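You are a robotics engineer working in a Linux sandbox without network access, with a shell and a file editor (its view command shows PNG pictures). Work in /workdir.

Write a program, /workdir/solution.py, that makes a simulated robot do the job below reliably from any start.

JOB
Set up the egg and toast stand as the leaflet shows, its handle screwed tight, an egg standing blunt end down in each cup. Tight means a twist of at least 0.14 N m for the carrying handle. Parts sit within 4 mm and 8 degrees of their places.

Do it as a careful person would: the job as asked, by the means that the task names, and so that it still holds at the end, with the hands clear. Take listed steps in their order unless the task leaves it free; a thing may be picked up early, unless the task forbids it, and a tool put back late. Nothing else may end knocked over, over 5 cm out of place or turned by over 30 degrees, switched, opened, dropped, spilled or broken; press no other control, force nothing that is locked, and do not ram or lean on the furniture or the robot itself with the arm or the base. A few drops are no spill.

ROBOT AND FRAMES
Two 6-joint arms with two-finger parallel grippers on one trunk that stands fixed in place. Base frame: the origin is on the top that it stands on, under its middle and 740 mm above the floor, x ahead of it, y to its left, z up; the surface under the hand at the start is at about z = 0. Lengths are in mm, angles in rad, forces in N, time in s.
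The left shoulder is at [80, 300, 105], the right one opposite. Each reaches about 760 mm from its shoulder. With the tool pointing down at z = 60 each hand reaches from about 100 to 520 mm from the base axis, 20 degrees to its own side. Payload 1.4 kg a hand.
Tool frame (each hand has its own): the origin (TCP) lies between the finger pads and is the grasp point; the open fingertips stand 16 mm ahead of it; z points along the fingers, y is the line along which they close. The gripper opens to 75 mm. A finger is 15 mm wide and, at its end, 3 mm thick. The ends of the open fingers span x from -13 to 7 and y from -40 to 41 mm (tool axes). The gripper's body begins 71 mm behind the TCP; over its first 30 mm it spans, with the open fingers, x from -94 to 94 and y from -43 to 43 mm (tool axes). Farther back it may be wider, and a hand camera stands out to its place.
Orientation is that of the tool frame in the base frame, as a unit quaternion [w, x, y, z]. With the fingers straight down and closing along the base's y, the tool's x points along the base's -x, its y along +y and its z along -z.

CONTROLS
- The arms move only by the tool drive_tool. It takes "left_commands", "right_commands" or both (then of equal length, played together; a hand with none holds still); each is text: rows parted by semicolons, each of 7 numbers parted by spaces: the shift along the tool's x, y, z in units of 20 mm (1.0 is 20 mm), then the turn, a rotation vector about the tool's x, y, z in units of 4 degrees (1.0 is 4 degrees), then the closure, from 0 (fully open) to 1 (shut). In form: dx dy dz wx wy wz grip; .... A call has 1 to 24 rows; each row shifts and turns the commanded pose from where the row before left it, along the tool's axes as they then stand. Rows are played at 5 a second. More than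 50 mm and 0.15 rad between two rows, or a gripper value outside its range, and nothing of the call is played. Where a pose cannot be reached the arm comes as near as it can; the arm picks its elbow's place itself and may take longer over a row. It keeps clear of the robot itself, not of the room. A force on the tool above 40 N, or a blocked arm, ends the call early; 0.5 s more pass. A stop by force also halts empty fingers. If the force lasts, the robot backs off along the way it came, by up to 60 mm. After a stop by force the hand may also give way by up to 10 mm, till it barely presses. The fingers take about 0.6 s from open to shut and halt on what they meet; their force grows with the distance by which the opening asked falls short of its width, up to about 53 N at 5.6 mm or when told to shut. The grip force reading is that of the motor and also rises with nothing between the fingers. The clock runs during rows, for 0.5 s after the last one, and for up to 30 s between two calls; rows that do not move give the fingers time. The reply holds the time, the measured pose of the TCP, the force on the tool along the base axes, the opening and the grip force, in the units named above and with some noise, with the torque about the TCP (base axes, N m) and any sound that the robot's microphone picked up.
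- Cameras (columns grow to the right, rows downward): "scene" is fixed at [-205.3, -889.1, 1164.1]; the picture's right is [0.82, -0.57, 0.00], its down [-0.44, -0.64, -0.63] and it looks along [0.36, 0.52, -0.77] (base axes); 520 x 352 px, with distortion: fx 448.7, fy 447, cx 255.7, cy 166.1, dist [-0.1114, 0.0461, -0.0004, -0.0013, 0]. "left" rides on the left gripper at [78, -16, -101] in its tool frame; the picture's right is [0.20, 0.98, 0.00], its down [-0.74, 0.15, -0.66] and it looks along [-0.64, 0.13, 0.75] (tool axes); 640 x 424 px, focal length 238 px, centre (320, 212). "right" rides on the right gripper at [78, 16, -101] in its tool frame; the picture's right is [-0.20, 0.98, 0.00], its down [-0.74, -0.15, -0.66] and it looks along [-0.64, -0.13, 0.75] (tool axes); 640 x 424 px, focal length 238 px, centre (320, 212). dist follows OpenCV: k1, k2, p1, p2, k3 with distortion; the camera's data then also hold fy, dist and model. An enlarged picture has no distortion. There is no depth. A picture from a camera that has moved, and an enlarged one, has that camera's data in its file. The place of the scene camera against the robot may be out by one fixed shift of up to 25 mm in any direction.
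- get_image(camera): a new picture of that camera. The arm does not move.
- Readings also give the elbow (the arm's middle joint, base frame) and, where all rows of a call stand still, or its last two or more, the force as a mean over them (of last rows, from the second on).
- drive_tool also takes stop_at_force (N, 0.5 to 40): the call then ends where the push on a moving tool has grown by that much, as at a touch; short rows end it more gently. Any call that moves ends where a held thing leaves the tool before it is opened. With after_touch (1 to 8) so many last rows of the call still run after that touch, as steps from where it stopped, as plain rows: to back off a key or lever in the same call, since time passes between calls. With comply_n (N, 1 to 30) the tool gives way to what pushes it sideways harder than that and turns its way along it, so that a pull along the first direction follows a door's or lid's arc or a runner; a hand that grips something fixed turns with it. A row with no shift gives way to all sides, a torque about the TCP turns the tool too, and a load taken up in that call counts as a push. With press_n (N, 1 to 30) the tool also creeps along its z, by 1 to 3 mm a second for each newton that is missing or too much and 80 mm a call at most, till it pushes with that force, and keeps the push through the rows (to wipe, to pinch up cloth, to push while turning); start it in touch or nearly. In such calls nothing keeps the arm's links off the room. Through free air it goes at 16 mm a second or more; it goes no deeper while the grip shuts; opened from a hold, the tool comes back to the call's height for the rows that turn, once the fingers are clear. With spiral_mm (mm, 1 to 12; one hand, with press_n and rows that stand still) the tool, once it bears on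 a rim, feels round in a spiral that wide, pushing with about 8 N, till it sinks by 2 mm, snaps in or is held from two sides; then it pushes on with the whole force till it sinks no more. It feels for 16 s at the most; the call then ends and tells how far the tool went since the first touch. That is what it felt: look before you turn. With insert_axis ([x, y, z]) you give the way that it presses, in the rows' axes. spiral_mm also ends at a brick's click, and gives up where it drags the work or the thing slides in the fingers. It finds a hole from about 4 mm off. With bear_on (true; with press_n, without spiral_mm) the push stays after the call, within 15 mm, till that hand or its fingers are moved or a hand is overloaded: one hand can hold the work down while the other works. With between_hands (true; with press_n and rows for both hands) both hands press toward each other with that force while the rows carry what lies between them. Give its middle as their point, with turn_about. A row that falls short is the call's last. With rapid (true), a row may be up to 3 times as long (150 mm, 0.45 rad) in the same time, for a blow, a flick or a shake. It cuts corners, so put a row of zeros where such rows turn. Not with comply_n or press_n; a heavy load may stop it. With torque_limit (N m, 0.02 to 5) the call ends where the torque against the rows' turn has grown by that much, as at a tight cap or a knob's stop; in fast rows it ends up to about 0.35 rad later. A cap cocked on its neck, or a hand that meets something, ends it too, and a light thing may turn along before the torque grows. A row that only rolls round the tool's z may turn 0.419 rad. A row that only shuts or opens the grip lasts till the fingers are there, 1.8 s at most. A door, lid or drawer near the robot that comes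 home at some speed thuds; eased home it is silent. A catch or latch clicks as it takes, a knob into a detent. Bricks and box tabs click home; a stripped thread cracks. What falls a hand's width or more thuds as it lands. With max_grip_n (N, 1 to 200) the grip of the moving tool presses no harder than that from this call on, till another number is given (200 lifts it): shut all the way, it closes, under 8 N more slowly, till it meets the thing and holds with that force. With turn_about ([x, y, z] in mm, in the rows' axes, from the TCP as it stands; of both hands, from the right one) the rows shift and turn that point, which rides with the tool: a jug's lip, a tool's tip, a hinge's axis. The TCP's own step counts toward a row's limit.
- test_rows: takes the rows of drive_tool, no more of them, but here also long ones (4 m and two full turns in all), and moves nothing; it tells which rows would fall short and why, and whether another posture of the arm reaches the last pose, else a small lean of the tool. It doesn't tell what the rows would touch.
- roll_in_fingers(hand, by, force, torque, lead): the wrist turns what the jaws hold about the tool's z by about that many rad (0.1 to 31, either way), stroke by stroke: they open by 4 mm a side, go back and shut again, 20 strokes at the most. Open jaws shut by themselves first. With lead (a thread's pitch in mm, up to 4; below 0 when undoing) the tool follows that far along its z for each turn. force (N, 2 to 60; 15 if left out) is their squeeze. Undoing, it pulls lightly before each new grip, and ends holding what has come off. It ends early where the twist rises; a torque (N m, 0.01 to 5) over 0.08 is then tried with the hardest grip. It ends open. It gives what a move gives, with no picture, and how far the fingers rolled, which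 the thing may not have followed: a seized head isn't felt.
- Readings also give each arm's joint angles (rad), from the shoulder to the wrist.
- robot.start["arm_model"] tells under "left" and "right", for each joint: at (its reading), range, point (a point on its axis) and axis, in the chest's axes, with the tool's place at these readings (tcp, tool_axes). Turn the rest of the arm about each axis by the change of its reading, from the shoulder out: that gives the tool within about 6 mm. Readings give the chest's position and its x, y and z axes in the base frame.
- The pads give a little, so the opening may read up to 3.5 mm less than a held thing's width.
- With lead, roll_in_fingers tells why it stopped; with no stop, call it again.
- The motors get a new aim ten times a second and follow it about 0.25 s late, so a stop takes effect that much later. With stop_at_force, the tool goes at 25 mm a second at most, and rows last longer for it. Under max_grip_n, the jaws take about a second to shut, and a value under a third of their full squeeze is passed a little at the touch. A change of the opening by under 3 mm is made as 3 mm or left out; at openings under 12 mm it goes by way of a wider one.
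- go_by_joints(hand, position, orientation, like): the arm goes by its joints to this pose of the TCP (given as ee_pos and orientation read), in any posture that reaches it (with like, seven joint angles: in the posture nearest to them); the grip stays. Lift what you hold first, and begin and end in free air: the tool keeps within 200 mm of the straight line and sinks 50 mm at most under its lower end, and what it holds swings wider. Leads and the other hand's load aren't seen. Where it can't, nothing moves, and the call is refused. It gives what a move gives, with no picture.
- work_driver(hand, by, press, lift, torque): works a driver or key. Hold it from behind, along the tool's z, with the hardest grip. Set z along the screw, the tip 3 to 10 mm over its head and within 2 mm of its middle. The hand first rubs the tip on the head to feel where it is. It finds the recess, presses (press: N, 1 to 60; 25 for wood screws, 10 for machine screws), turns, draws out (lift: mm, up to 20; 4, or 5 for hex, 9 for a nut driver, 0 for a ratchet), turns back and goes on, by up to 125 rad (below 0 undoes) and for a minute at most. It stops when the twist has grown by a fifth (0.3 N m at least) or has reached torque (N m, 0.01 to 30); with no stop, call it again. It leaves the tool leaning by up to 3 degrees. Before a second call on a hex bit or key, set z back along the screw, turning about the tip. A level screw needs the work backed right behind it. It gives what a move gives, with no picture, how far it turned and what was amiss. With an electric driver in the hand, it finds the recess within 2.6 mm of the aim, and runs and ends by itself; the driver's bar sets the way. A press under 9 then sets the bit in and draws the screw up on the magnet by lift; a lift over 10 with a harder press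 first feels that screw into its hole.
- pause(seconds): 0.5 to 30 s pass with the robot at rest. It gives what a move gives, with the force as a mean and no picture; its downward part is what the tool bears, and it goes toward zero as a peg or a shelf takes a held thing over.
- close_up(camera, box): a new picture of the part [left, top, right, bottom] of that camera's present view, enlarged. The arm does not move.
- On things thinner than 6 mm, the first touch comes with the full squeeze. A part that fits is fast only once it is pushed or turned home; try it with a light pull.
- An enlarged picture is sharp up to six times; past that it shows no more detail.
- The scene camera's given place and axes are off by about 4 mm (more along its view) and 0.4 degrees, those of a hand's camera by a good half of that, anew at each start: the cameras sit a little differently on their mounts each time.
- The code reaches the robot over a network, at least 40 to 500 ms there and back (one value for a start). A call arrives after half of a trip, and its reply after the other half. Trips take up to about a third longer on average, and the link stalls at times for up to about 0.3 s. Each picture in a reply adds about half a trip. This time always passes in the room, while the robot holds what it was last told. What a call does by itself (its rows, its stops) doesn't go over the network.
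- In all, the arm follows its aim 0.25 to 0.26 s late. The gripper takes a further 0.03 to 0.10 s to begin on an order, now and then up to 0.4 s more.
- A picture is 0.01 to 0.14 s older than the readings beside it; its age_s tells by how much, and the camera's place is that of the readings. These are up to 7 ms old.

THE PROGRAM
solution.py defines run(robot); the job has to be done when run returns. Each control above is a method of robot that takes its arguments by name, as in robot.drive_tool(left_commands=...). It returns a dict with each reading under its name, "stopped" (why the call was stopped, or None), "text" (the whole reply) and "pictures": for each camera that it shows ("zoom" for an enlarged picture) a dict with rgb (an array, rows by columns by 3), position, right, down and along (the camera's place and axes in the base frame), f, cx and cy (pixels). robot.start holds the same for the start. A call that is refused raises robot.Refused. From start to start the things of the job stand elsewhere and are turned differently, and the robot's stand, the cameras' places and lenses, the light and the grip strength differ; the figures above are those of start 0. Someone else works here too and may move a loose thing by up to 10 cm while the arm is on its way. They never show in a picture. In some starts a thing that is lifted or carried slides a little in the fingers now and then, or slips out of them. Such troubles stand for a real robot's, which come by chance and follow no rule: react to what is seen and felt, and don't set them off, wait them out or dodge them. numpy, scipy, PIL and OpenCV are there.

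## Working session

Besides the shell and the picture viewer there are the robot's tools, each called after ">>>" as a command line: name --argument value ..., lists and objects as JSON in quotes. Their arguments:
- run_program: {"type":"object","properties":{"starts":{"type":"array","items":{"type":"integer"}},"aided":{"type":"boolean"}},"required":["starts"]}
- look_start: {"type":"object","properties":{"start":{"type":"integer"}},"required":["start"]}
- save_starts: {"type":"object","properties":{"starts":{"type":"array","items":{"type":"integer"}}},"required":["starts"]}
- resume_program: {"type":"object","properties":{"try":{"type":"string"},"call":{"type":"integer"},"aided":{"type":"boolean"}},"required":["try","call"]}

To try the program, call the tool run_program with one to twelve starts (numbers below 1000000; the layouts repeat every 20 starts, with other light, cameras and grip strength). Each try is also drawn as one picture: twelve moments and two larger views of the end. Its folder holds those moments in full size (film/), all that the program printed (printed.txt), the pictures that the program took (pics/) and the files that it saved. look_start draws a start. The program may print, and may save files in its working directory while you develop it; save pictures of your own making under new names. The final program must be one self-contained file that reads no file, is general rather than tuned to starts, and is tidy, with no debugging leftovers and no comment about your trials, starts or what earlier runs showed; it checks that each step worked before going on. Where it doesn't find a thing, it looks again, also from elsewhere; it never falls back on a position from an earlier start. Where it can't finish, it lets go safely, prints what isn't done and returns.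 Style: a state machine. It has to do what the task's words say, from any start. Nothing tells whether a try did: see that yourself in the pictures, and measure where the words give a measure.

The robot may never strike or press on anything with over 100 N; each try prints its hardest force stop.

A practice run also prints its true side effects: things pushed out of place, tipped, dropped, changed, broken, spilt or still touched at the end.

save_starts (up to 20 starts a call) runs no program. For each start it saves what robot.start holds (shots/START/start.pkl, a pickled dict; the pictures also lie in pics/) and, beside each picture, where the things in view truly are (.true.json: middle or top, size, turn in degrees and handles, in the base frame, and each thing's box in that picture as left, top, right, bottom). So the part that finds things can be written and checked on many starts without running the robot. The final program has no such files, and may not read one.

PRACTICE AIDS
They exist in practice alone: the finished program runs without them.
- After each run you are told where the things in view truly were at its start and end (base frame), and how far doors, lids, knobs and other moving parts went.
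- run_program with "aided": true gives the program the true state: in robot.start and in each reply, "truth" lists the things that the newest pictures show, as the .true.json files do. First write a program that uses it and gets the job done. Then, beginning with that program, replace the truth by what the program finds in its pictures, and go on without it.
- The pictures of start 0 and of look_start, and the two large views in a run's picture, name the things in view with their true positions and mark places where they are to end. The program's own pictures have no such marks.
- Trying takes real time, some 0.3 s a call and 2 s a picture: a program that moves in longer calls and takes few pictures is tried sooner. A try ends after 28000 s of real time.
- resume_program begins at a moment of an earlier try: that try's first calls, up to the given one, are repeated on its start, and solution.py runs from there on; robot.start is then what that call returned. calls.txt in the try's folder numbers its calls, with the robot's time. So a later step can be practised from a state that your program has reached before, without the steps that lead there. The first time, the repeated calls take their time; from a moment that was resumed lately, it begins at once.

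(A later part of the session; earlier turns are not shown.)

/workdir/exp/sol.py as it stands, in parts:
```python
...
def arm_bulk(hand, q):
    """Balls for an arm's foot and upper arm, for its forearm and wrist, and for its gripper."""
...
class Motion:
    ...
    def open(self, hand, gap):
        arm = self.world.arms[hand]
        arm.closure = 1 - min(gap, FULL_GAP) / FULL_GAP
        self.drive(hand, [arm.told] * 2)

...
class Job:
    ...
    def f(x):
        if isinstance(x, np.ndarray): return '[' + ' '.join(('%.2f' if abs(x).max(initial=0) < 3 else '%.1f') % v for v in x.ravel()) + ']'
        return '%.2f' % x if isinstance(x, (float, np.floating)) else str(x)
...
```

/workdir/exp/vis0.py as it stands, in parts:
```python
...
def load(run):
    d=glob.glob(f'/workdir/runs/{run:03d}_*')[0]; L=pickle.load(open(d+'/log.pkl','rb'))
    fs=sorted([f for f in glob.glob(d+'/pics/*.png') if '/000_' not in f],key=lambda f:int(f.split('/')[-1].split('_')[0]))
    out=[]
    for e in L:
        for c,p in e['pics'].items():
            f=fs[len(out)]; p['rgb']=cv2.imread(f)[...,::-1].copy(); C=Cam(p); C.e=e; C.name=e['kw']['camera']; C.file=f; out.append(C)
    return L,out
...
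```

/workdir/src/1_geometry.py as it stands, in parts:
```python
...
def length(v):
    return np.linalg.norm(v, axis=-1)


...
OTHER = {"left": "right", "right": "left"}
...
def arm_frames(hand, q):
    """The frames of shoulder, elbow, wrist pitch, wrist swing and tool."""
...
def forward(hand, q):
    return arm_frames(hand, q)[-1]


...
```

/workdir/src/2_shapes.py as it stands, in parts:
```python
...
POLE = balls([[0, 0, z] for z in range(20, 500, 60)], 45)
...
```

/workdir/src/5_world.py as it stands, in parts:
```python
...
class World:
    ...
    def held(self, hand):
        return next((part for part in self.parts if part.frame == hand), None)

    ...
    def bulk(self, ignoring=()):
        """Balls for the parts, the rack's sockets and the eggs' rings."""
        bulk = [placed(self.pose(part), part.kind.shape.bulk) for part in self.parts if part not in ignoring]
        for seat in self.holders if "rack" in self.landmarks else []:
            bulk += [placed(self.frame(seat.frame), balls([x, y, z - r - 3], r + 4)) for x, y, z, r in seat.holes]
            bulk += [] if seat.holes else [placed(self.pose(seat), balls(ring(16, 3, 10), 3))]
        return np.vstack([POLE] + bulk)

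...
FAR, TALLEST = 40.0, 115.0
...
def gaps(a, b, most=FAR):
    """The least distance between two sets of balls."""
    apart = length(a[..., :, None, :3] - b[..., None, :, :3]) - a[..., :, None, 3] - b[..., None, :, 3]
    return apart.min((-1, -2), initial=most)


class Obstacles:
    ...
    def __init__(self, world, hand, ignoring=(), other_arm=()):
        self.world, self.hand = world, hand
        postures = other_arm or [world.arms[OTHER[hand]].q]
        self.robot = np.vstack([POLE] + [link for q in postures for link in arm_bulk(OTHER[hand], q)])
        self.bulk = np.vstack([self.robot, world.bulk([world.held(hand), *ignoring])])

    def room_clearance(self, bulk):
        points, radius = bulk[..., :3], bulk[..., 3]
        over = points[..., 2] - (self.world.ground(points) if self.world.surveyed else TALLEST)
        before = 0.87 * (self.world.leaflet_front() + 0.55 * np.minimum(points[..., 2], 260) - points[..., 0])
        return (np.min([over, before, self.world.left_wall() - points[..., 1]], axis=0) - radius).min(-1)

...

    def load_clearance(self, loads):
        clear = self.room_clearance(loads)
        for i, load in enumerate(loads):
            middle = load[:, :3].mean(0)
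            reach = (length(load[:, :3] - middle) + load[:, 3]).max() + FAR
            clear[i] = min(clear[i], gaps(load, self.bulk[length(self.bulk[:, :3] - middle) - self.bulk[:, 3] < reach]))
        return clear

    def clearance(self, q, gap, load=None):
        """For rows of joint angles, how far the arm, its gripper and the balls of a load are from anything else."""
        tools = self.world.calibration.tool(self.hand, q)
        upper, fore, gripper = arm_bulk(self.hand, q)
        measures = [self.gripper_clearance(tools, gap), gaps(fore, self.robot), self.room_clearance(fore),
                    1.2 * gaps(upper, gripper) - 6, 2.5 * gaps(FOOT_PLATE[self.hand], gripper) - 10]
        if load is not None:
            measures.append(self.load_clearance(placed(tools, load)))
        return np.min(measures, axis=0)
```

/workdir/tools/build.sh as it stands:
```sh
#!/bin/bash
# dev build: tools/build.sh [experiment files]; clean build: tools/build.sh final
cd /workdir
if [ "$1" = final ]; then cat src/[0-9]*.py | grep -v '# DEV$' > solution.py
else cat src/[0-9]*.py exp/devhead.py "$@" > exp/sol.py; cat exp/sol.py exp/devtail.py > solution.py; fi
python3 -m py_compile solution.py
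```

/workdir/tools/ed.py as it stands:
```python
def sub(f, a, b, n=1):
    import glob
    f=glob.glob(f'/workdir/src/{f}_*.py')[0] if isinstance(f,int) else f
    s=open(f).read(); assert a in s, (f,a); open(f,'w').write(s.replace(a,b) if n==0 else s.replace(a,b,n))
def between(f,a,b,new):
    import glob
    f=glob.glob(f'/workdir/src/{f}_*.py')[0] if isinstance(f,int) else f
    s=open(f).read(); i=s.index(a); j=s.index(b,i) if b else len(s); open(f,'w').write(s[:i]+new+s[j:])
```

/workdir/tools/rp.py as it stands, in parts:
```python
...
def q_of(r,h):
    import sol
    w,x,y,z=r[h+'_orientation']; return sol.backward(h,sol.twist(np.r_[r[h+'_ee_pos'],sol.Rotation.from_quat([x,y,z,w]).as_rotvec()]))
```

```bash
cd /workdir && awk '$1>=462 && $1<=520' runs/031_start234/log.txt | grep -v "sight\|lined\|fallen?" | cut -c1-175 | head -60; grep -l "leant on\|hardest press" runs/*/log.txt; grep -h "leant on" runs/*/log.txt | cut -c1-150
```

```text
462 682s LOST egg [370.6 -334.3 79.2]
466 688s == choose
466 688s == look_for_part
472 700s refit egg base [0.9 0.9 -7.9] [-81.1 78.3 0.3] [0.36 0.81 0.33] [22, 21, 24] sd [1.08 1.08 0.33] #319
472 700s refit egg base [0.9 0.7 -8.4] [-77.8 77.6 0.2] [0.29 0.95] [24, 19] sd [1.09 1.08 0.39] #320
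472 700s refit egg base [-0.06 -0.27 -0.89] [8.9 -5.3 -0.2] [0.11 0.18 0.28] [28, 28, 25] sd [1.07 1.07 0.37] #321
472 700s refit egg base [-0.01 -0.14 -0.54] [11.7 -12.1 -0.2] [0.11 0.32] [28, 25] sd [1.13 1.14 0.40] #322
472 700s refit egg base [-0.34 0.24 1.26] [-28.3 -34.7 -0.0] [0.00 0.00 0.22] [0, 0, 27] sd [1.16 1.17 1.85] #323
472 700s refit egg base [-0.34 0.24 1.26] [-28.3 -34.7 -0.0] [0.00 0.22] [0, 27] sd [1.16 1.17 1.85] #324
472 700s refit egg base [-0.01 -0.08 -0.03] [-7.0 5.3 0.2] [0.00 0.00 0.39] [0, 0, 23] sd [1.12 1.15 1.89] #325
472 700s refit egg base [-0.01 -0.08 -0.03] [-7.0 5.3 0.2] [0.00 0.39] [0, 23] sd [1.12 1.15 1.89] #326
472 700s FALLEN egg [336.3 -446.9 29.3] 135.80 -48.36 [0.00 1.00 1.00] #346
472 700s refit egg table [-0.52 1.73 -0.79] [7.8 -5.8 0.1] [1.00] [57] sd [0.62 0.79 1.10] #347
472 700s refit egg table [0.51 1.12 0.18] [19.8 -15.3 0.5] [1.00] [41] sd [0.71 1.51 1.18] #348
472 700s refit egg table [0.44 0.02 -0.82] [3.4 -10.1 0.5] [1.00] [53] sd [0.60 0.66 0.93] #349
472 700s refit egg table [-0.07 -0.12 -0.74] [-7.6 8.9 0.0] [1.00] [51] sd [0.49 0.47 1.03] #350
472 700s refit egg table [0.16 -0.08 0.00] [19.5 10.7 0.1] [1.00] [46] sd [0.82 0.90 0.60] #351
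472 700s refit egg table [-0.12 0.00 0.08] [0.5 5.0 -0.9] [1.00] [53] sd [0.67 0.69 1.04] #352
472 700s == choose
472 700s PLAN egg right 40.50 135 [-1.8 6.7 18.3] to table [145.0 -153.8] 95 True 4.87
472 700s == fetch
474 716s refit egg table [-0.35 1.65 1.33] [21.4 -23.0 -1.7] [0.87] [55] sd [0.61 0.71 0.66] #354
474 716s refit egg table [0.34 -0.81 0.34] [26.6 -1.7 0.1] [1.00] [48] sd [0.71 0.77 0.72] #355
476 719s refit egg table [1.1 -1.0 3.5] [13.0 -15.2 -3.2] [0.98] [55] sd [0.63 0.63 0.38] #357
480 724s gripped egg 41.10 [-0.52 0.77 -2.67]
481 726s == place
482 726s refit egg right [1.28 0.23 1.86] [13.6 -31.2 -0.4] [0.97] [34] sd [1.25 1.11 0.41] #358
486 735s refit egg right [1.02 -0.10 0.75] [4.5 -37.5 40.2] [0.85] [34] sd [1.29 1.45 0.27] #359
491 742s == check
493 742s refit egg table [0.1 0.6 -7.7] [-2.8 -25.7 -6.9] [0.70 0.51] [56, 53] sd [0.30 0.32 0.14] #360
493 742s == choose
493 742s PLAN egg left 40.50 46 [-1.8 6.8 29.4] to base [-93.0 40.0] 0 False 11.72
493 742s == fetch
496 753s refit egg table [0.4 -1.5 -3.3] [-46.3 -1.8 0.1] [0.54] [56] sd [0.55 0.79 0.54] #363
496 753s SETBACK the egg is not where it was
496 753s == recover
500 761s == choose
500 761s == look_for_part
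508 780s refit egg base [0.00 0.00 0.00] [0.00 0.00 0.00] [0.00 0.00 0.00] [0, 0, 0] sd [1.2 1.2 3.0] #372
508 780s refit egg base [0.03 -0.09 -0.81] [8.3 -6.7 -0.2] [0.00 0.00 0.24] [0, 0, 25] sd [1.16 1.17 1.89] #373
508 780s refit egg base [0.03 -0.09 -0.81] [8.3 -6.7 -0.2] [0.00 0.24] [0, 25] sd [1.16 1.17 1.89] #374
508 780s refit egg base [-0.20 0.23 1.58] [-22.2 -16.4 -0.1] [0.00 0.00 0.27] [0, 0, 26] sd [1.16 1.18 1.88] #375
508 780s refit egg base [-0.20 0.23 1.58] [-22.2 -16.4 -0.1] [0.00 0.27] [0, 26] sd [1.16 1.18 1.88] #376
508 780s refit egg base [-0.35 -0.20 -0.51] [5.0 -12.4 -0.1] [0.37 0.50 0.33] [19, 18, 21] sd [1.05 1.07 0.32] #377
508 780s refit egg base [-0.27 -0.30 -0.53] [2.1 -9.5 0.2] [0.32 0.50] [22, 18] sd [1.08 1.09 0.46] #378
508 780s FALLEN egg [143.0 -138.8 19.8] 98.41 -85.84 [1.00 1.00 1.00] #403
508 780s refit egg table [-1.27 0.28 -0.36] [-22.4 5.4 -1.7] [1.00] [61] sd [0.47 1.16 0.18] #404
508 780s refit egg table [1.62 0.99 0.67] [15.2 -0.6 1.1] [1.00] [61] sd [0.43 0.82 0.25] #405
508 780s refit egg table [-0.49 -0.62 -0.80] [-18.3 -5.2 0.4] [1.00] [59] sd [0.53 1.00 0.47] #406
508 780s == choose
508 780s PLAN egg right 40.50 42 [3.3 5.8 30.5] to base [-93.0 40.0] 0 False 12.07
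508 780s == fetch
510 795s refit egg table [-0.44 0.76 -0.01] [45.9 14.4 2.5] [1.00] [57] sd [0.29 0.27 0.36] #409
511 798s   ! drive_tool ['the right forearm leant on something, up to 37 N', 'hardest press of base, trunk or arm so far: 37 N']
511 798s SETBACK the fingers do not get down to the egg
511 798s == recover
512 800s   ! drive_tool ['the right forearm leant on something, up to 36 N', 'hardest press of base, trunk or arm so far: 37 N']
513 801s   ! go_by_joints ['hardest press of base, trunk or arm so far: 37 N']
514 806s   ! drive_tool ['hardest press of base, trunk or arm so far: 37 N']
515 806s == choose
runs/025_start9/log.txt
runs/029_start202/log.txt
runs/031_start234/log.txt
141 283s   ! drive_tool ['the left forearm leant on something, up to 40 N', 'hardest press of base, trunk or arm so far: 37 N', 'stopped in row 18 (le
145 291s   ! drive_tool ['the left forearm leant on something, up to 14 N', 'hardest press of base, trunk or arm so far: 37 N', 'stopped in row 13 (le
149 300s   ! drive_tool ['the left forearm leant on something, up to 45 N', 'hardest press of base, trunk or arm so far: 44 N', 'stopped in row 18 (le
153 308s   ! drive_tool ['the left forearm leant on something, up to 27 N', 'hardest press of base, trunk or arm so far: 44 N', 'stopped in row 13 (le
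157 316s   ! drive_tool ['the left forearm leant on something, up to 42 N', 'hardest press of base, trunk or arm so far: 44 N', 'stopped in row 18 (le
161 325s   ! drive_tool ['the left forearm leant on something, up to 42 N', 'hardest press of base, trunk or arm so far: 44 N', 'stopped in row 18 (le
165 335s   ! drive_tool ['the left forearm leant on something, up to 42 N', 'hardest press of base, trunk or arm so far: 44 N', 'stopped in row 18 (le
169 344s   ! drive_tool ['the left forearm leant on something, up to 45 N', 'hardest press of base, trunk or arm so far: 45 N', 'stopped in row 18 (le
398 645s   ! drive_tool ['the right forearm leant on something, up to 9 N']
399 646s   ! drive_tool ['the right forearm leant on something, up to 12 N']
400 648s   ! drive_tool ['the right forearm leant on something, up to 13 N']
401 648s   ! drive_tool ['the right forearm leant on something, up to 8 N']
511 798s   ! drive_tool ['the right forearm leant on something, up to 37 N', 'hardest press of base, trunk or arm so far: 37 N']
512 800s   ! drive_tool ['the right forearm leant on something, up to 36 N', 'hardest press of base, trunk or arm so far: 37 N']
```

View /workdir/runs/031_start234/film.png

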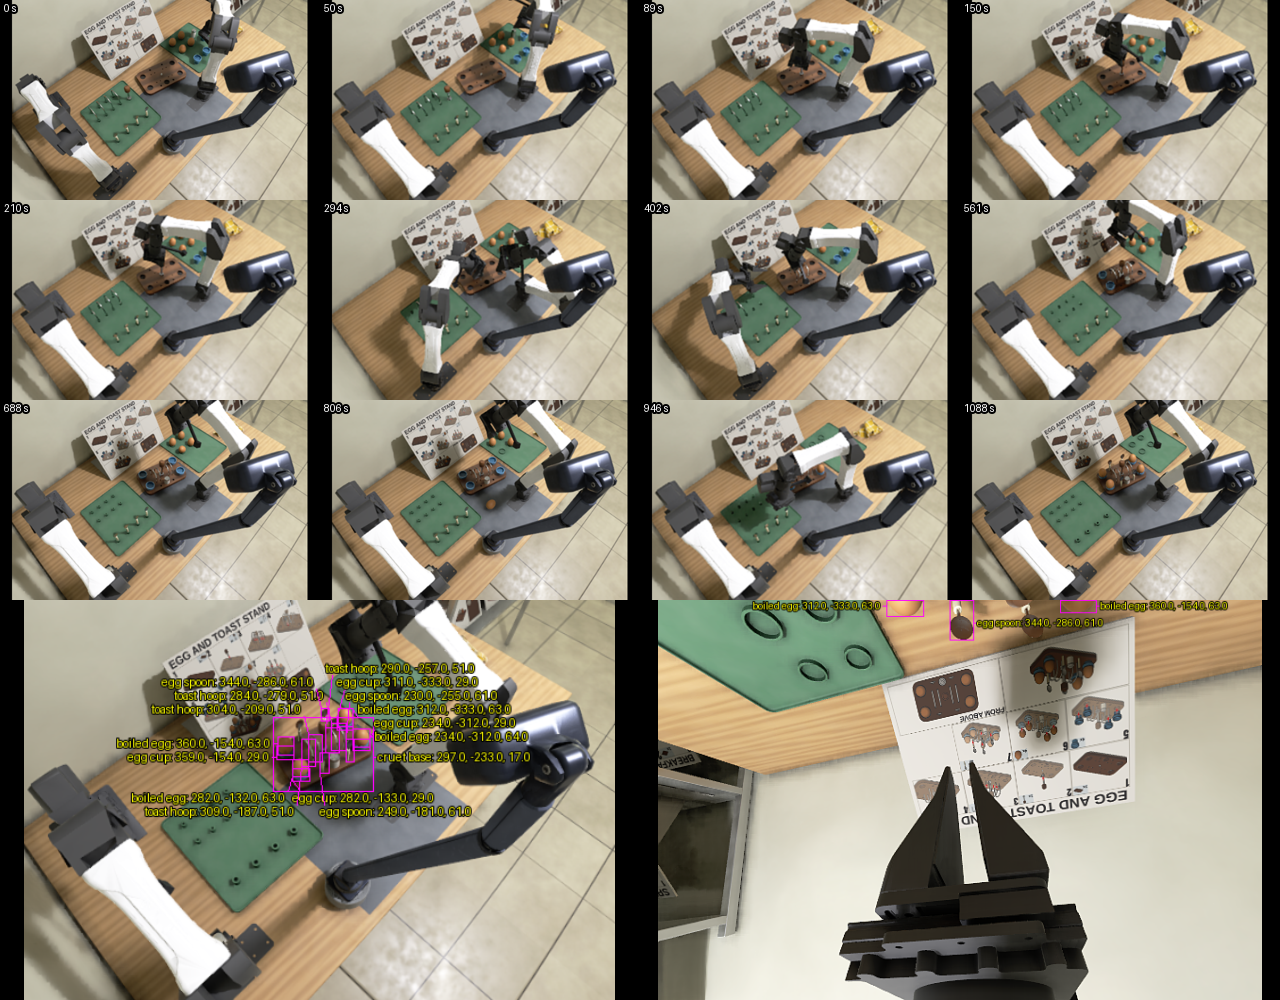

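```bash
cd /workdir && cat > /tmp/t5.py <<'EOF'
import sys,glob,pickle,numpy as np
sys.path[:0]=['/workdir/tools','/workdir/exp']
import sol,rp
np.set_printoptions(precision=2,suppress=True,linewidth=200)
for d,ids in (('031_start234',(509,511,512,516,518,520,522,524)),('029_start202',(394,396,398,399,400,401,402))):
    st,calls=pickle.load(open('/workdir/runs/%s/calls.pkl'%d,'rb'))
    for i in ids:
        r=calls[i-1][2]; h='right'
        if isinstance(r,str) or 'right_orientation' not in r: continue
        q=rp.q_of(r,h); u,f,g=sol.arm_bulk(h,q); T=sol.forward(h,q); F=sol.arm_frames(h,q)
        D=(sol.length(u[:,None,:3]-f[None,:,:3])-u[:,None,3]-f[None,:,3])
        print(d[4:],i,calls[i-1][0][:5],q,'tcp',T[:3,3].round(),'z',T[:3,2],'wrist',f[3:,:3].round().tolist(),'fore-upper',D.min(0).round()[2:],'F',r['right_force'])
EOF
python3 /tmp/t5.py | cut -c1-300; sed -n '/^def arm_frames/,/^def backward/p' src/1_geometry.py; grep -n "UPPER_ARM\b.*=\|FOREARM.*=" src/1_geometry.py; awk '$1>=380 && $1<=404' runs/029_start202/log.txt | grep "PLAN\|FALLEN\|SETBACK\|tight" | cut -c1-150
```

```text
start234 509 drive [ 0.32 -0.24  2.39  1.26 -1.04 -1.29] tcp [ 146. -143.   93.] z [-0.4   0.78 -0.48] wrist [[246.0, -239.0, 277.0], [227.0, -245.0, 206.0], [281.0, -227.0, 189.0]] fore-upper [ 74. 119.  82. 136.] F [0.5, -1.0, 2.0]
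start234 511 drive [ 0.3  -0.17  2.5   0.96 -1.08 -1.37] tcp [ 172. -132.   53.] z [-0.33  0.82 -0.47] wrist [[245.0, -242.0, 240.0], [234.0, -245.0, 167.0], [291.0, -227.0, 158.0]] fore-upper [ 63. 104.  80. 140.] F [-10.2, 5.5, 16.8]
start234 512 drive [ 0.3  -0.24  2.4   1.13 -1.08 -1.36] tcp [ 171. -132.   88.] z [-0.33  0.82 -0.46] wrist [[245.0, -242.0, 275.0], [234.0, -245.0, 202.0], [291.0, -227.0, 193.0]] fore-upper [ 73. 117.  88. 145.] F [0.0, 1.6, -2.7]
start234 516 drive [ 0.33 -0.53  2.52  1.1  -1.03 -1.21] tcp [ 142. -144.   91.] z [-0.26  0.82 -0.52] wrist [[188.0, -256.0, 287.0], [191.0, -255.0, 213.0], [248.0, -235.0, 216.0]] fore-upper [ 60. 101.  66. 124.] F [2.4, -1.8, 0.6]
start234 518 drive [ 0.32 -0.39  2.74  0.75 -1.04 -1.21] tcp [ 143. -143.   26.] z [-0.25  0.83 -0.5 ] wrist [[189.0, -257.0, 219.0], [192.0, -256.0, 145.0], [249.0, -237.0, 148.0]] fore-upper [ 30.  59.  45. 103.] F [2.8, -1.5, 3.0]
start234 520 drive [ 0.33 -0.39  2.74  0.73 -1.04 -1.19] tcp [ 144. -142.   25.] z [-0.25  0.82 -0.51] wrist [[188.0, -257.0, 219.0], [192.0, -255.0, 145.0], [249.0, -236.0, 149.0]] fore-upper [ 30.  58.  45. 104.] F [0.6, 0.4, 3.2]
start234 522 drive [ 0.33 -0.47  2.65  0.91 -1.03 -1.19] tcp [ 145. -142.   55.] z [-0.25  0.82 -0.51] wrist [[189.0, -256.0, 250.0], [193.0, -255.0, 176.0], [250.0, -235.0, 180.0]] fore-upper [ 44.  78.  56. 114.] F [-1.0, 0.7, -2.6]
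start234 524 drive [ 0.58 -0.37  1.86  1.45 -0.24 -1.3 ] tcp [ 229. -191.  189.] z [ 0.04  0.31 -0.95] wrist [[196.0, -211.0, 431.0], [208.0, -203.0, 359.0], [257.0, -170.0, 371.0]] fore-upper [ 97. 160. 147. 207.] F [-2.1, -1.2, -4.0]
start202 398 drive [ 1.18  0.33  2.09  1.31  0.39 -0.52] tcp [ 196. -186.   50.] z [ 0.15 -0.62 -0.77] wrist [[178.0, -11.0, 210.0], [162.0, -50.0, 149.0], [181.0, -4.0, 115.0]] fore-upper [ 94. 150. 130. 188.] F [-1.7, -1.0, 2.8]
start202 399 drive [ 1.19  0.33  2.1   1.31  0.39 -0.52] tcp [ 196. -186.   49.] z [ 0.16 -0.62 -0.77] wrist [[177.0, -12.0, 210.0], [161.0, -50.0, 149.0], [180.0, -4.0, 115.0]] fore-upper [ 94. 150. 130. 188.] F [-0.9, 1.0, 3.7]
start202 400 drive [ 1.18  0.33  2.1   1.3   0.39 -0.51] tcp [ 196. -185.   48.] z [ 0.16 -0.62 -0.77] wrist [[177.0, -12.0, 210.0], [162.0, -50.0, 148.0], [181.0, -4.0, 115.0]] fore-upper [ 94. 150. 130. 189.] F [-0.3, -0.7, 4.2]
start202 401 drive [ 1.18  0.32  2.1   1.3   0.39 -0.51] tcp [ 196. -186.   48.] z [ 0.16 -0.62 -0.77] wrist [[177.0, -12.0, 210.0], [162.0, -50.0, 149.0], [181.0, -4.0, 115.0]] fore-upper [ 94. 150. 130. 189.] F [-0.2, -0.3, -1.3]
def arm_frames(hand, q):
    """The frames of shoulder, elbow, wrist pitch, wrist swing and tool."""
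    shoulder = shift(ARM_FOOT[hand]) @ turn(Z, q[..., 0]) @ shift(SHOULDER * X) @ turn(Y, q[..., 1])
    elbow = shoulder @ shift(UPPER_ARM * Z) @ turn(Y, q[..., 2])
    pitch = elbow @ shift(FOREARM) @ turn(Y, q[..., 3])
    swing = pitch @ shift(WRIST * Z) @ turn(X, q[..., 4])
    return shoulder, elbow, pitch, swing, swing @ turn(Z, q[..., 5]) @ shift(HAND)


def forward(hand, q):
    return arm_frames(hand, q)[-1]


def backward(hand, T):
114:SHOULDER, UPPER_ARM, WRIST = 20.0, 264.0, 74.0
115:FOREARM = np.array([-60.0, 0, 245.0])
```

```bash
cd /workdir/tools; python3 - <<'EOF'
from ed import *
sub(5,'''        self.robot = np.vstack([POLE] + [link for q in postures for link in arm_bulk(OTHER[hand], q)])
        self.bulk = np.vstack([self.robot, world.bulk([world.held(hand), *ignoring])])
''','''        other = [link for q in postures for link in arm_bulk(OTHER[hand], q)]
        self.bulk = np.vstack(other + [world.bulk([world.held(hand), *ignoring])])
''')
sub(5,'''gaps(fore, self.robot), self.room_clearance(fore),''','''self.ball_clearance(fore),''')
between(5,'''    def load_clearance(self, loads):''','''    def clearance(self, q''','''    def ball_clearance(self, bodies):
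        clear = self.room_clearance(bodies)
        for i, body in enumerate(bodies):
            middle = body[:, :3].mean(0)
            reach = (length(body[:, :3] - middle) + body[:, 3]).max() + FAR
            clear[i] = min(clear[i], gaps(body, self.bulk[length(self.bulk[:, :3] - middle) - self.bulk[:, 3] < reach]))
        return clear

''')
sub(5,'self.load_clearance(','self.ball_clearance(')
EOF
./build.sh; grep -n "\.robot\b" ../src/5_world.py ../src/6_motion.py ../src/8_hands.py | head; (OMP_NUM_THREADS=1 timeout 550 python3 planall.py > /tmp/plan_after4.txt 2>&1; ls /tmp/plan_after3.txt; cat /tmp/plan_after4.txt | cut -c1-140)
```

```text
../src/6_motion.py:93:        self.robot, self.world, self.calibration = robot, world, world.calibration
../src/6_motion.py:109:            self.take_in(self.robot.go_by_joints(hand=hand, position=T[:3, 3].tolist(), orientation=[w, x, y, z]))
../src/6_motion.py:110:        except self.robot.Refused:
../src/6_motion.py:126:            reply = self.robot.drive_tool(**{f"{hand}_commands": text}, **options)
/tmp/plan_after3.txt
0  R20:2 | Rw36*b:5 R8:5 Rw48:6 L52:13 Rw52:8 | R10:7 | R8:3 | R0:8 | R5:3 R15:3 R25:3 R40:5 worst 1.8s 8s
1  R5:1 | R8*b:3 R8:5 R12*b:4 R8:5 R20:5 R28:7 | R10:6 | R0:6 | R8:8 | R5:2 R15:2 R15:2 R15*r:2 R0:2 worst 1.9s 7s
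2  R10:2 | R8:9 Rw44:5 L32:7 L32:6 | R0:4 | R8:2 | R0:7 | R5:2 R15:2 R20:3 R30:4 worst 2.1s 7s
3 [1] R10:1 | R20*b:4 R8:5 Rw36:6 R32:7 R48:9 | R40:7 | XX | R0:8 | R0:2 R15:2 R10:2 R20:2 worst 1.8s 5s
4 [1] R20:2 | L28*b:5 R8:5 Rw48:5 L32:7 L28:6 | R0:5 | XX | R8:8 | R15:3 R15:3 R25:3 R40:4 worst 2.0s 6s
5  R25:3 | Rw32:11 Lw48:6 R48:9 Lw44:7 | R40:4 | R0:3 | R8:8 | R15:4 R10:5 R25:5 L40:4 worst 1.1s 6s
6  R30:3 | Lw52:9 Rw52:6 L28:6 L32:6 | R0:4 | R8:3 | R0:8 | R15:3 L30:4 R25:4 R35:4 worst 2.0s 7s
7  R15:2 | Rw32*b:5 R8:5 Rw48:5 R48:9 Rw52:7 | R0:5 | R24:3 | R8:8 | R15:2 R15:3 R15:2 R30:4 worst 1.7s 7s
8  R25:3 | Rw36*b:5 R8:5 Rw52:6 Rw52*b:8 R0:6 L48:9 | R0:5 | R16:3 | R8:8 | R15:3 R15:3 R25:3 R40:5 worst 1.5s 7s
9  R5:1 | R0:5 R8:6 R4:3 R8:4 | R10:6 | R8:2 | R0:7 | R10:2 R10:2 R5:2 R10:3 worst 1.1s 4s
10  R20:2 | L32*b:5 R8:5 Rw48:5 L36:7 L32:7 | R0:5 | R8:2 | R8:8 | R5:2 R15:2 R25:3 R35:4 worst 1.9s 7s
11  R10:1 | R8:7 Rw48:5 R20:6 Rw44:7 | R0:4 | R0:3 | R0:7 | R15:2 R15:3 R15:2 R25:3 worst 2.1s 6s
12  R15:2 | R24*b:4 R8:5 Rw48:5 R44:9 Rw48:7 | R0:5 | R24:3 | R8:8 | R5:2 R15:2 R15:2 R25:4 worst 1.7s 7s
13  R15:2 | R28*b:4 R8:5 Rw48:5 R48:9 Rw48:7 | R0:5 | R24:3 | R8:8 | R15:2 R15:3 R20:3 R30:4 worst 1.6s 6s
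14 [1] R5:1 | Lw52:7 Rw48:5 R24:5 R32:7 | R40:5 | XX | R0:7 | R10:2 R10:2 R15:3 R25:3 worst 1.6s 4s
15  R25:2 | L32*b:5 R8:5 Rw48:5 L32:6 L32:6 | R10:6 | R8:2 | R8:8 | R5:3 R15:3 R25:3 R40:4 worst 1.9s 6s
16  R20:2 | R28*b:5 R8:5 Rw48:5 L32:7 L28:6 | R10:4 | R24:3 | R8:8 | R15:2 R15:3 R20:3 R35:4 worst 2.0s 7s
17  R15:2 | Lw48:7 Rw40:7 Lw44:8 Rw40:8 | R40:5 | R0:3 | R8:8 | R15:3 R10:5 L35:5 R25:4 worst 1.1s 6s
18  R15:2 | R8:10 Rw48:5 L48:10 L32:6 | R0:4 | R8:2 | R0:8 | R15:2 R15:2 R25:4 R35:5 worst 1.7s 7s
19  R15:2 | Lw48:6 Rw40:7 Lw44:7 R36:7 | R10:4 | R8:2 | R0:8 | R5:3 R10:3 R20:3 R30:5 worst 1.2s 6s
```

```bash
cd /workdir && grep -h "  ! " runs/02[5-9]*/log.txt runs/03*/log.txt | sed 's/^[0-9]* [0-9]*s *! //; s/[0-9.]\+/N/g' | cut -c1-170 | sort | uniq -c | sort -rn | head -20; head -12 tools/planfallen.py | cut -c1-200
```

```text
    262 drive_tool ['hardest press of base, trunk or arm so far: N N']
     20 drive_tool ["right hand out of reach, approached as far as the arm can: row N (row N: the arm would meet the robot's body; short by N mm and N rad)"]
     19 drive_tool ['heard: thud']
     10 go_by_joints ['hardest press of base, trunk or arm so far: N N']
     10 drive_tool ['stopped in row N (right hand): the held thing left the tool; the commanded pose is now the measured one']
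      6 drive_tool ['the left forearm leant on something, up to N N', 'hardest press of base, trunk or arm so far: N N', 'stopped in row N (left hand): the arm was blocked (forea
      4 drive_tool ['the right forearm leant on something, up to N N']
      2 drive_tool ['the right forearm leant on something, up to N N', 'hardest press of base, trunk or arm so far: N N']
      2 drive_tool ['the left forearm leant on something, up to N N', 'hardest press of base, trunk or arm so far: N N', 'stopped in row N (left hand): the arm was blocked; the c
      1 drive_tool ['right hand out of reach, approached as far as the arm can: row N (row N: joint N at its end (N is at the shoulder); short by N mm and N rad)']
      1 drive_tool ['heard: thud', 'stopped in row N (right hand): the held thing left the tool; the commanded pose is now the measured one']
      1 drive_tool ['hardest press of base, trunk or arm so far: N N', 'stopped in row N (right hand): the held thing left the tool; the commanded pose is now the measured one']
      1 drive_tool ["left hand out of reach, approached as far as the arm can: row N (row N: the arm would meet the robot's body; short by N mm and N rad)"]
import sys; sys.path[:0]=['/workdir/tools']
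from tw import *
import planall
def cases(seed,name,layouts=5,each=4):
    rng=np.random.default_rng(seed)
    for s in rng.choice([0,1,2,5,6,7,8,9,10,11,12,13,15,16,17,18,19],layouts,replace=False):
        job=truth_job(s); w=job.world; planall.plan_all(job,lambda seat:seat.kind.name==name); seat=job.wanted; p=job.plan.part; k=p.kind; a,b=w.pose(p)[:3,3],w.pose(seat)[:3,3]
        for n in range(each):
            w.vacate(p); w.parts.remove(p)
            while True:
                xy=a+(b-a)*rng.uniform(-.1,1.1)+rng.normal(size=3)*60; T=standing(*xy[:2],float(w.ground(xy)),rng.uniform(0,7))@resting(k.shape,X,k.falls[0]); B=placed(T,k.shape.bulk)
                if np.ptp(w.ground(B[:,:3]))<5 and gaps(B,w.bulk())>0 and B[:,0].max()<w.leaflet_front(): break
```

```bash
cd /workdir/tools && (OMP_NUM_THREADS=1 timeout 560 python3 planfallen.py 3 egg cup hoop spoon > /tmp/pf_new.txt 2>&1; tail -c 2500 /tmp/pf_new.txt)
```

```text
egg R54/40 R90*t_/40>R42 R62/40 R90*t_/40>R42 R65/40 R46/40 R65/40 R50/40 R105*t_/40>R42 R50/40 R105*t_/40>R42 R105*t_/40>R42 R65/40 XX(5: 366 -435 -152 gap 2) R58*b/40>R8 R42/40 L42/40 R38/40 R34/40 R105*t_/40>R38 7s
cup R58*b/44>R0 R46*b/44>R0 R46*b/44>R0 XX(2: 116 -357 -81 gap 40) R90*t_/44>R30 R58*b/44>R0 R30/44 R65*b/44>R8 R46/44 R58/44 R58/44 R42/44 R30*b/44>R0 R30*b/44>R0 XX(5: 307 -437 -76 gap 5) R62/44 L30/44 R62/44 R58/44 R90*t_/44>L30 11s
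hoop Rw65*r/64>R8 R90*t_/4>Rw58 Rw62/64 Rw90*t_/64>Rw58 R90*t_/4>Rw58 Rw58/64 R90*t_/4>Rw58 Rw90*t_/64>Rw58 Rw46*r/64>R8*b>R8 Rw50*r/64>R8*b>R8 Rw62/64 Rw38*r/64>R8*b>R8 XX(5: 472 139 139 gap 1) R90*t_/4>Rw42 Lw120*t_/64>Rw42 Rw42/64 Lw90*t_/64>Rw46 Lw38*r/64>Lw48 R75*t_/4>Lw65 R90*t_/4>Rw46 5s
spoon R50*b/8>R5 L65/8 L65/8 R46/8 R62*r/8>R5 R120*t_/8>L65 L65*b/8>R5 R62*r/8>R5 L90*t_/8>L65 R75*t_/8>R46 R75*t_/8>R46 L54*r/8>R5 R42*r/8>R15 R90*t_/8>R62*b>R10 L46*r/8>R15 R105*t_/8>R62*b>R10 R105*t_/8>R58*b>R0 R75*t_/8>R46*b>R0 L46*r/8>R5 R65*b/8>R0 15s
```

```bash
cd /workdir && python3 - <<'EOF'
import pickle
st,calls=pickle.load(open('/workdir/runs/031_start234/calls.pkl','rb'))
r=calls[510][2]; print([k for k in r if not k.startswith(('left_','right_'))]); print(r['stopped']); print(r['text'][-420:])
EOF
grep -n "out of reach" -B3 -A4 src/6_motion.py
```

```text
['stopped', 'text', 'time', "right joints allow a turn about the tool's z of", 'the right forearm leant on something, up to 37 N', 'chest position', 'chest axes', 'hardest press of base, trunk or arm so far', 'pictures']
None
t_finger_gap: 56.7
right_grasp_force: 0.1
right_joint angles: [0.305, -0.173, 0.0, 2.501, 0.963, 0.49, -1.368]
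right_elbow: [36.1, -308.0, 365.1]
right joints allow a turn about the tool's z of: [0.349, -0.524]
the right forearm leant on something, up to 37 N
chest position: [0.1, 0.0, 105.0]
chest axes: [[1.0, 0.0, 0.0004], [0.0, 1.0, -0.0003], [-0.0004, 0.0003, 1.0]]
hardest press of base, trunk or arm so far: 37 N
125-            text = ";".join(" ".join(f"{value:.5f}" for value in [*row, arm.closure]) for row in chunk)
126-            reply = self.robot.drive_tool(**{f"{hand}_commands": text}, **options)
127-            self.take_in(reply)
128:            if reply["stopped"] or any("out of reach" in key for key in reply):
129-                self.bumps += "blocked" in str(reply["stopped"])
130-                self.relax(hand)
131:                raise Setback(f"the {hand} arm was stopped: {reply['stopped'] or 'out of reach'}")
132-
133-    def follow(self, hand, path, free=True):
134-        """Takes the joints along a path; a move in free air also shows how much they lag."""
135-        arm = self.world.arms[hand]
```

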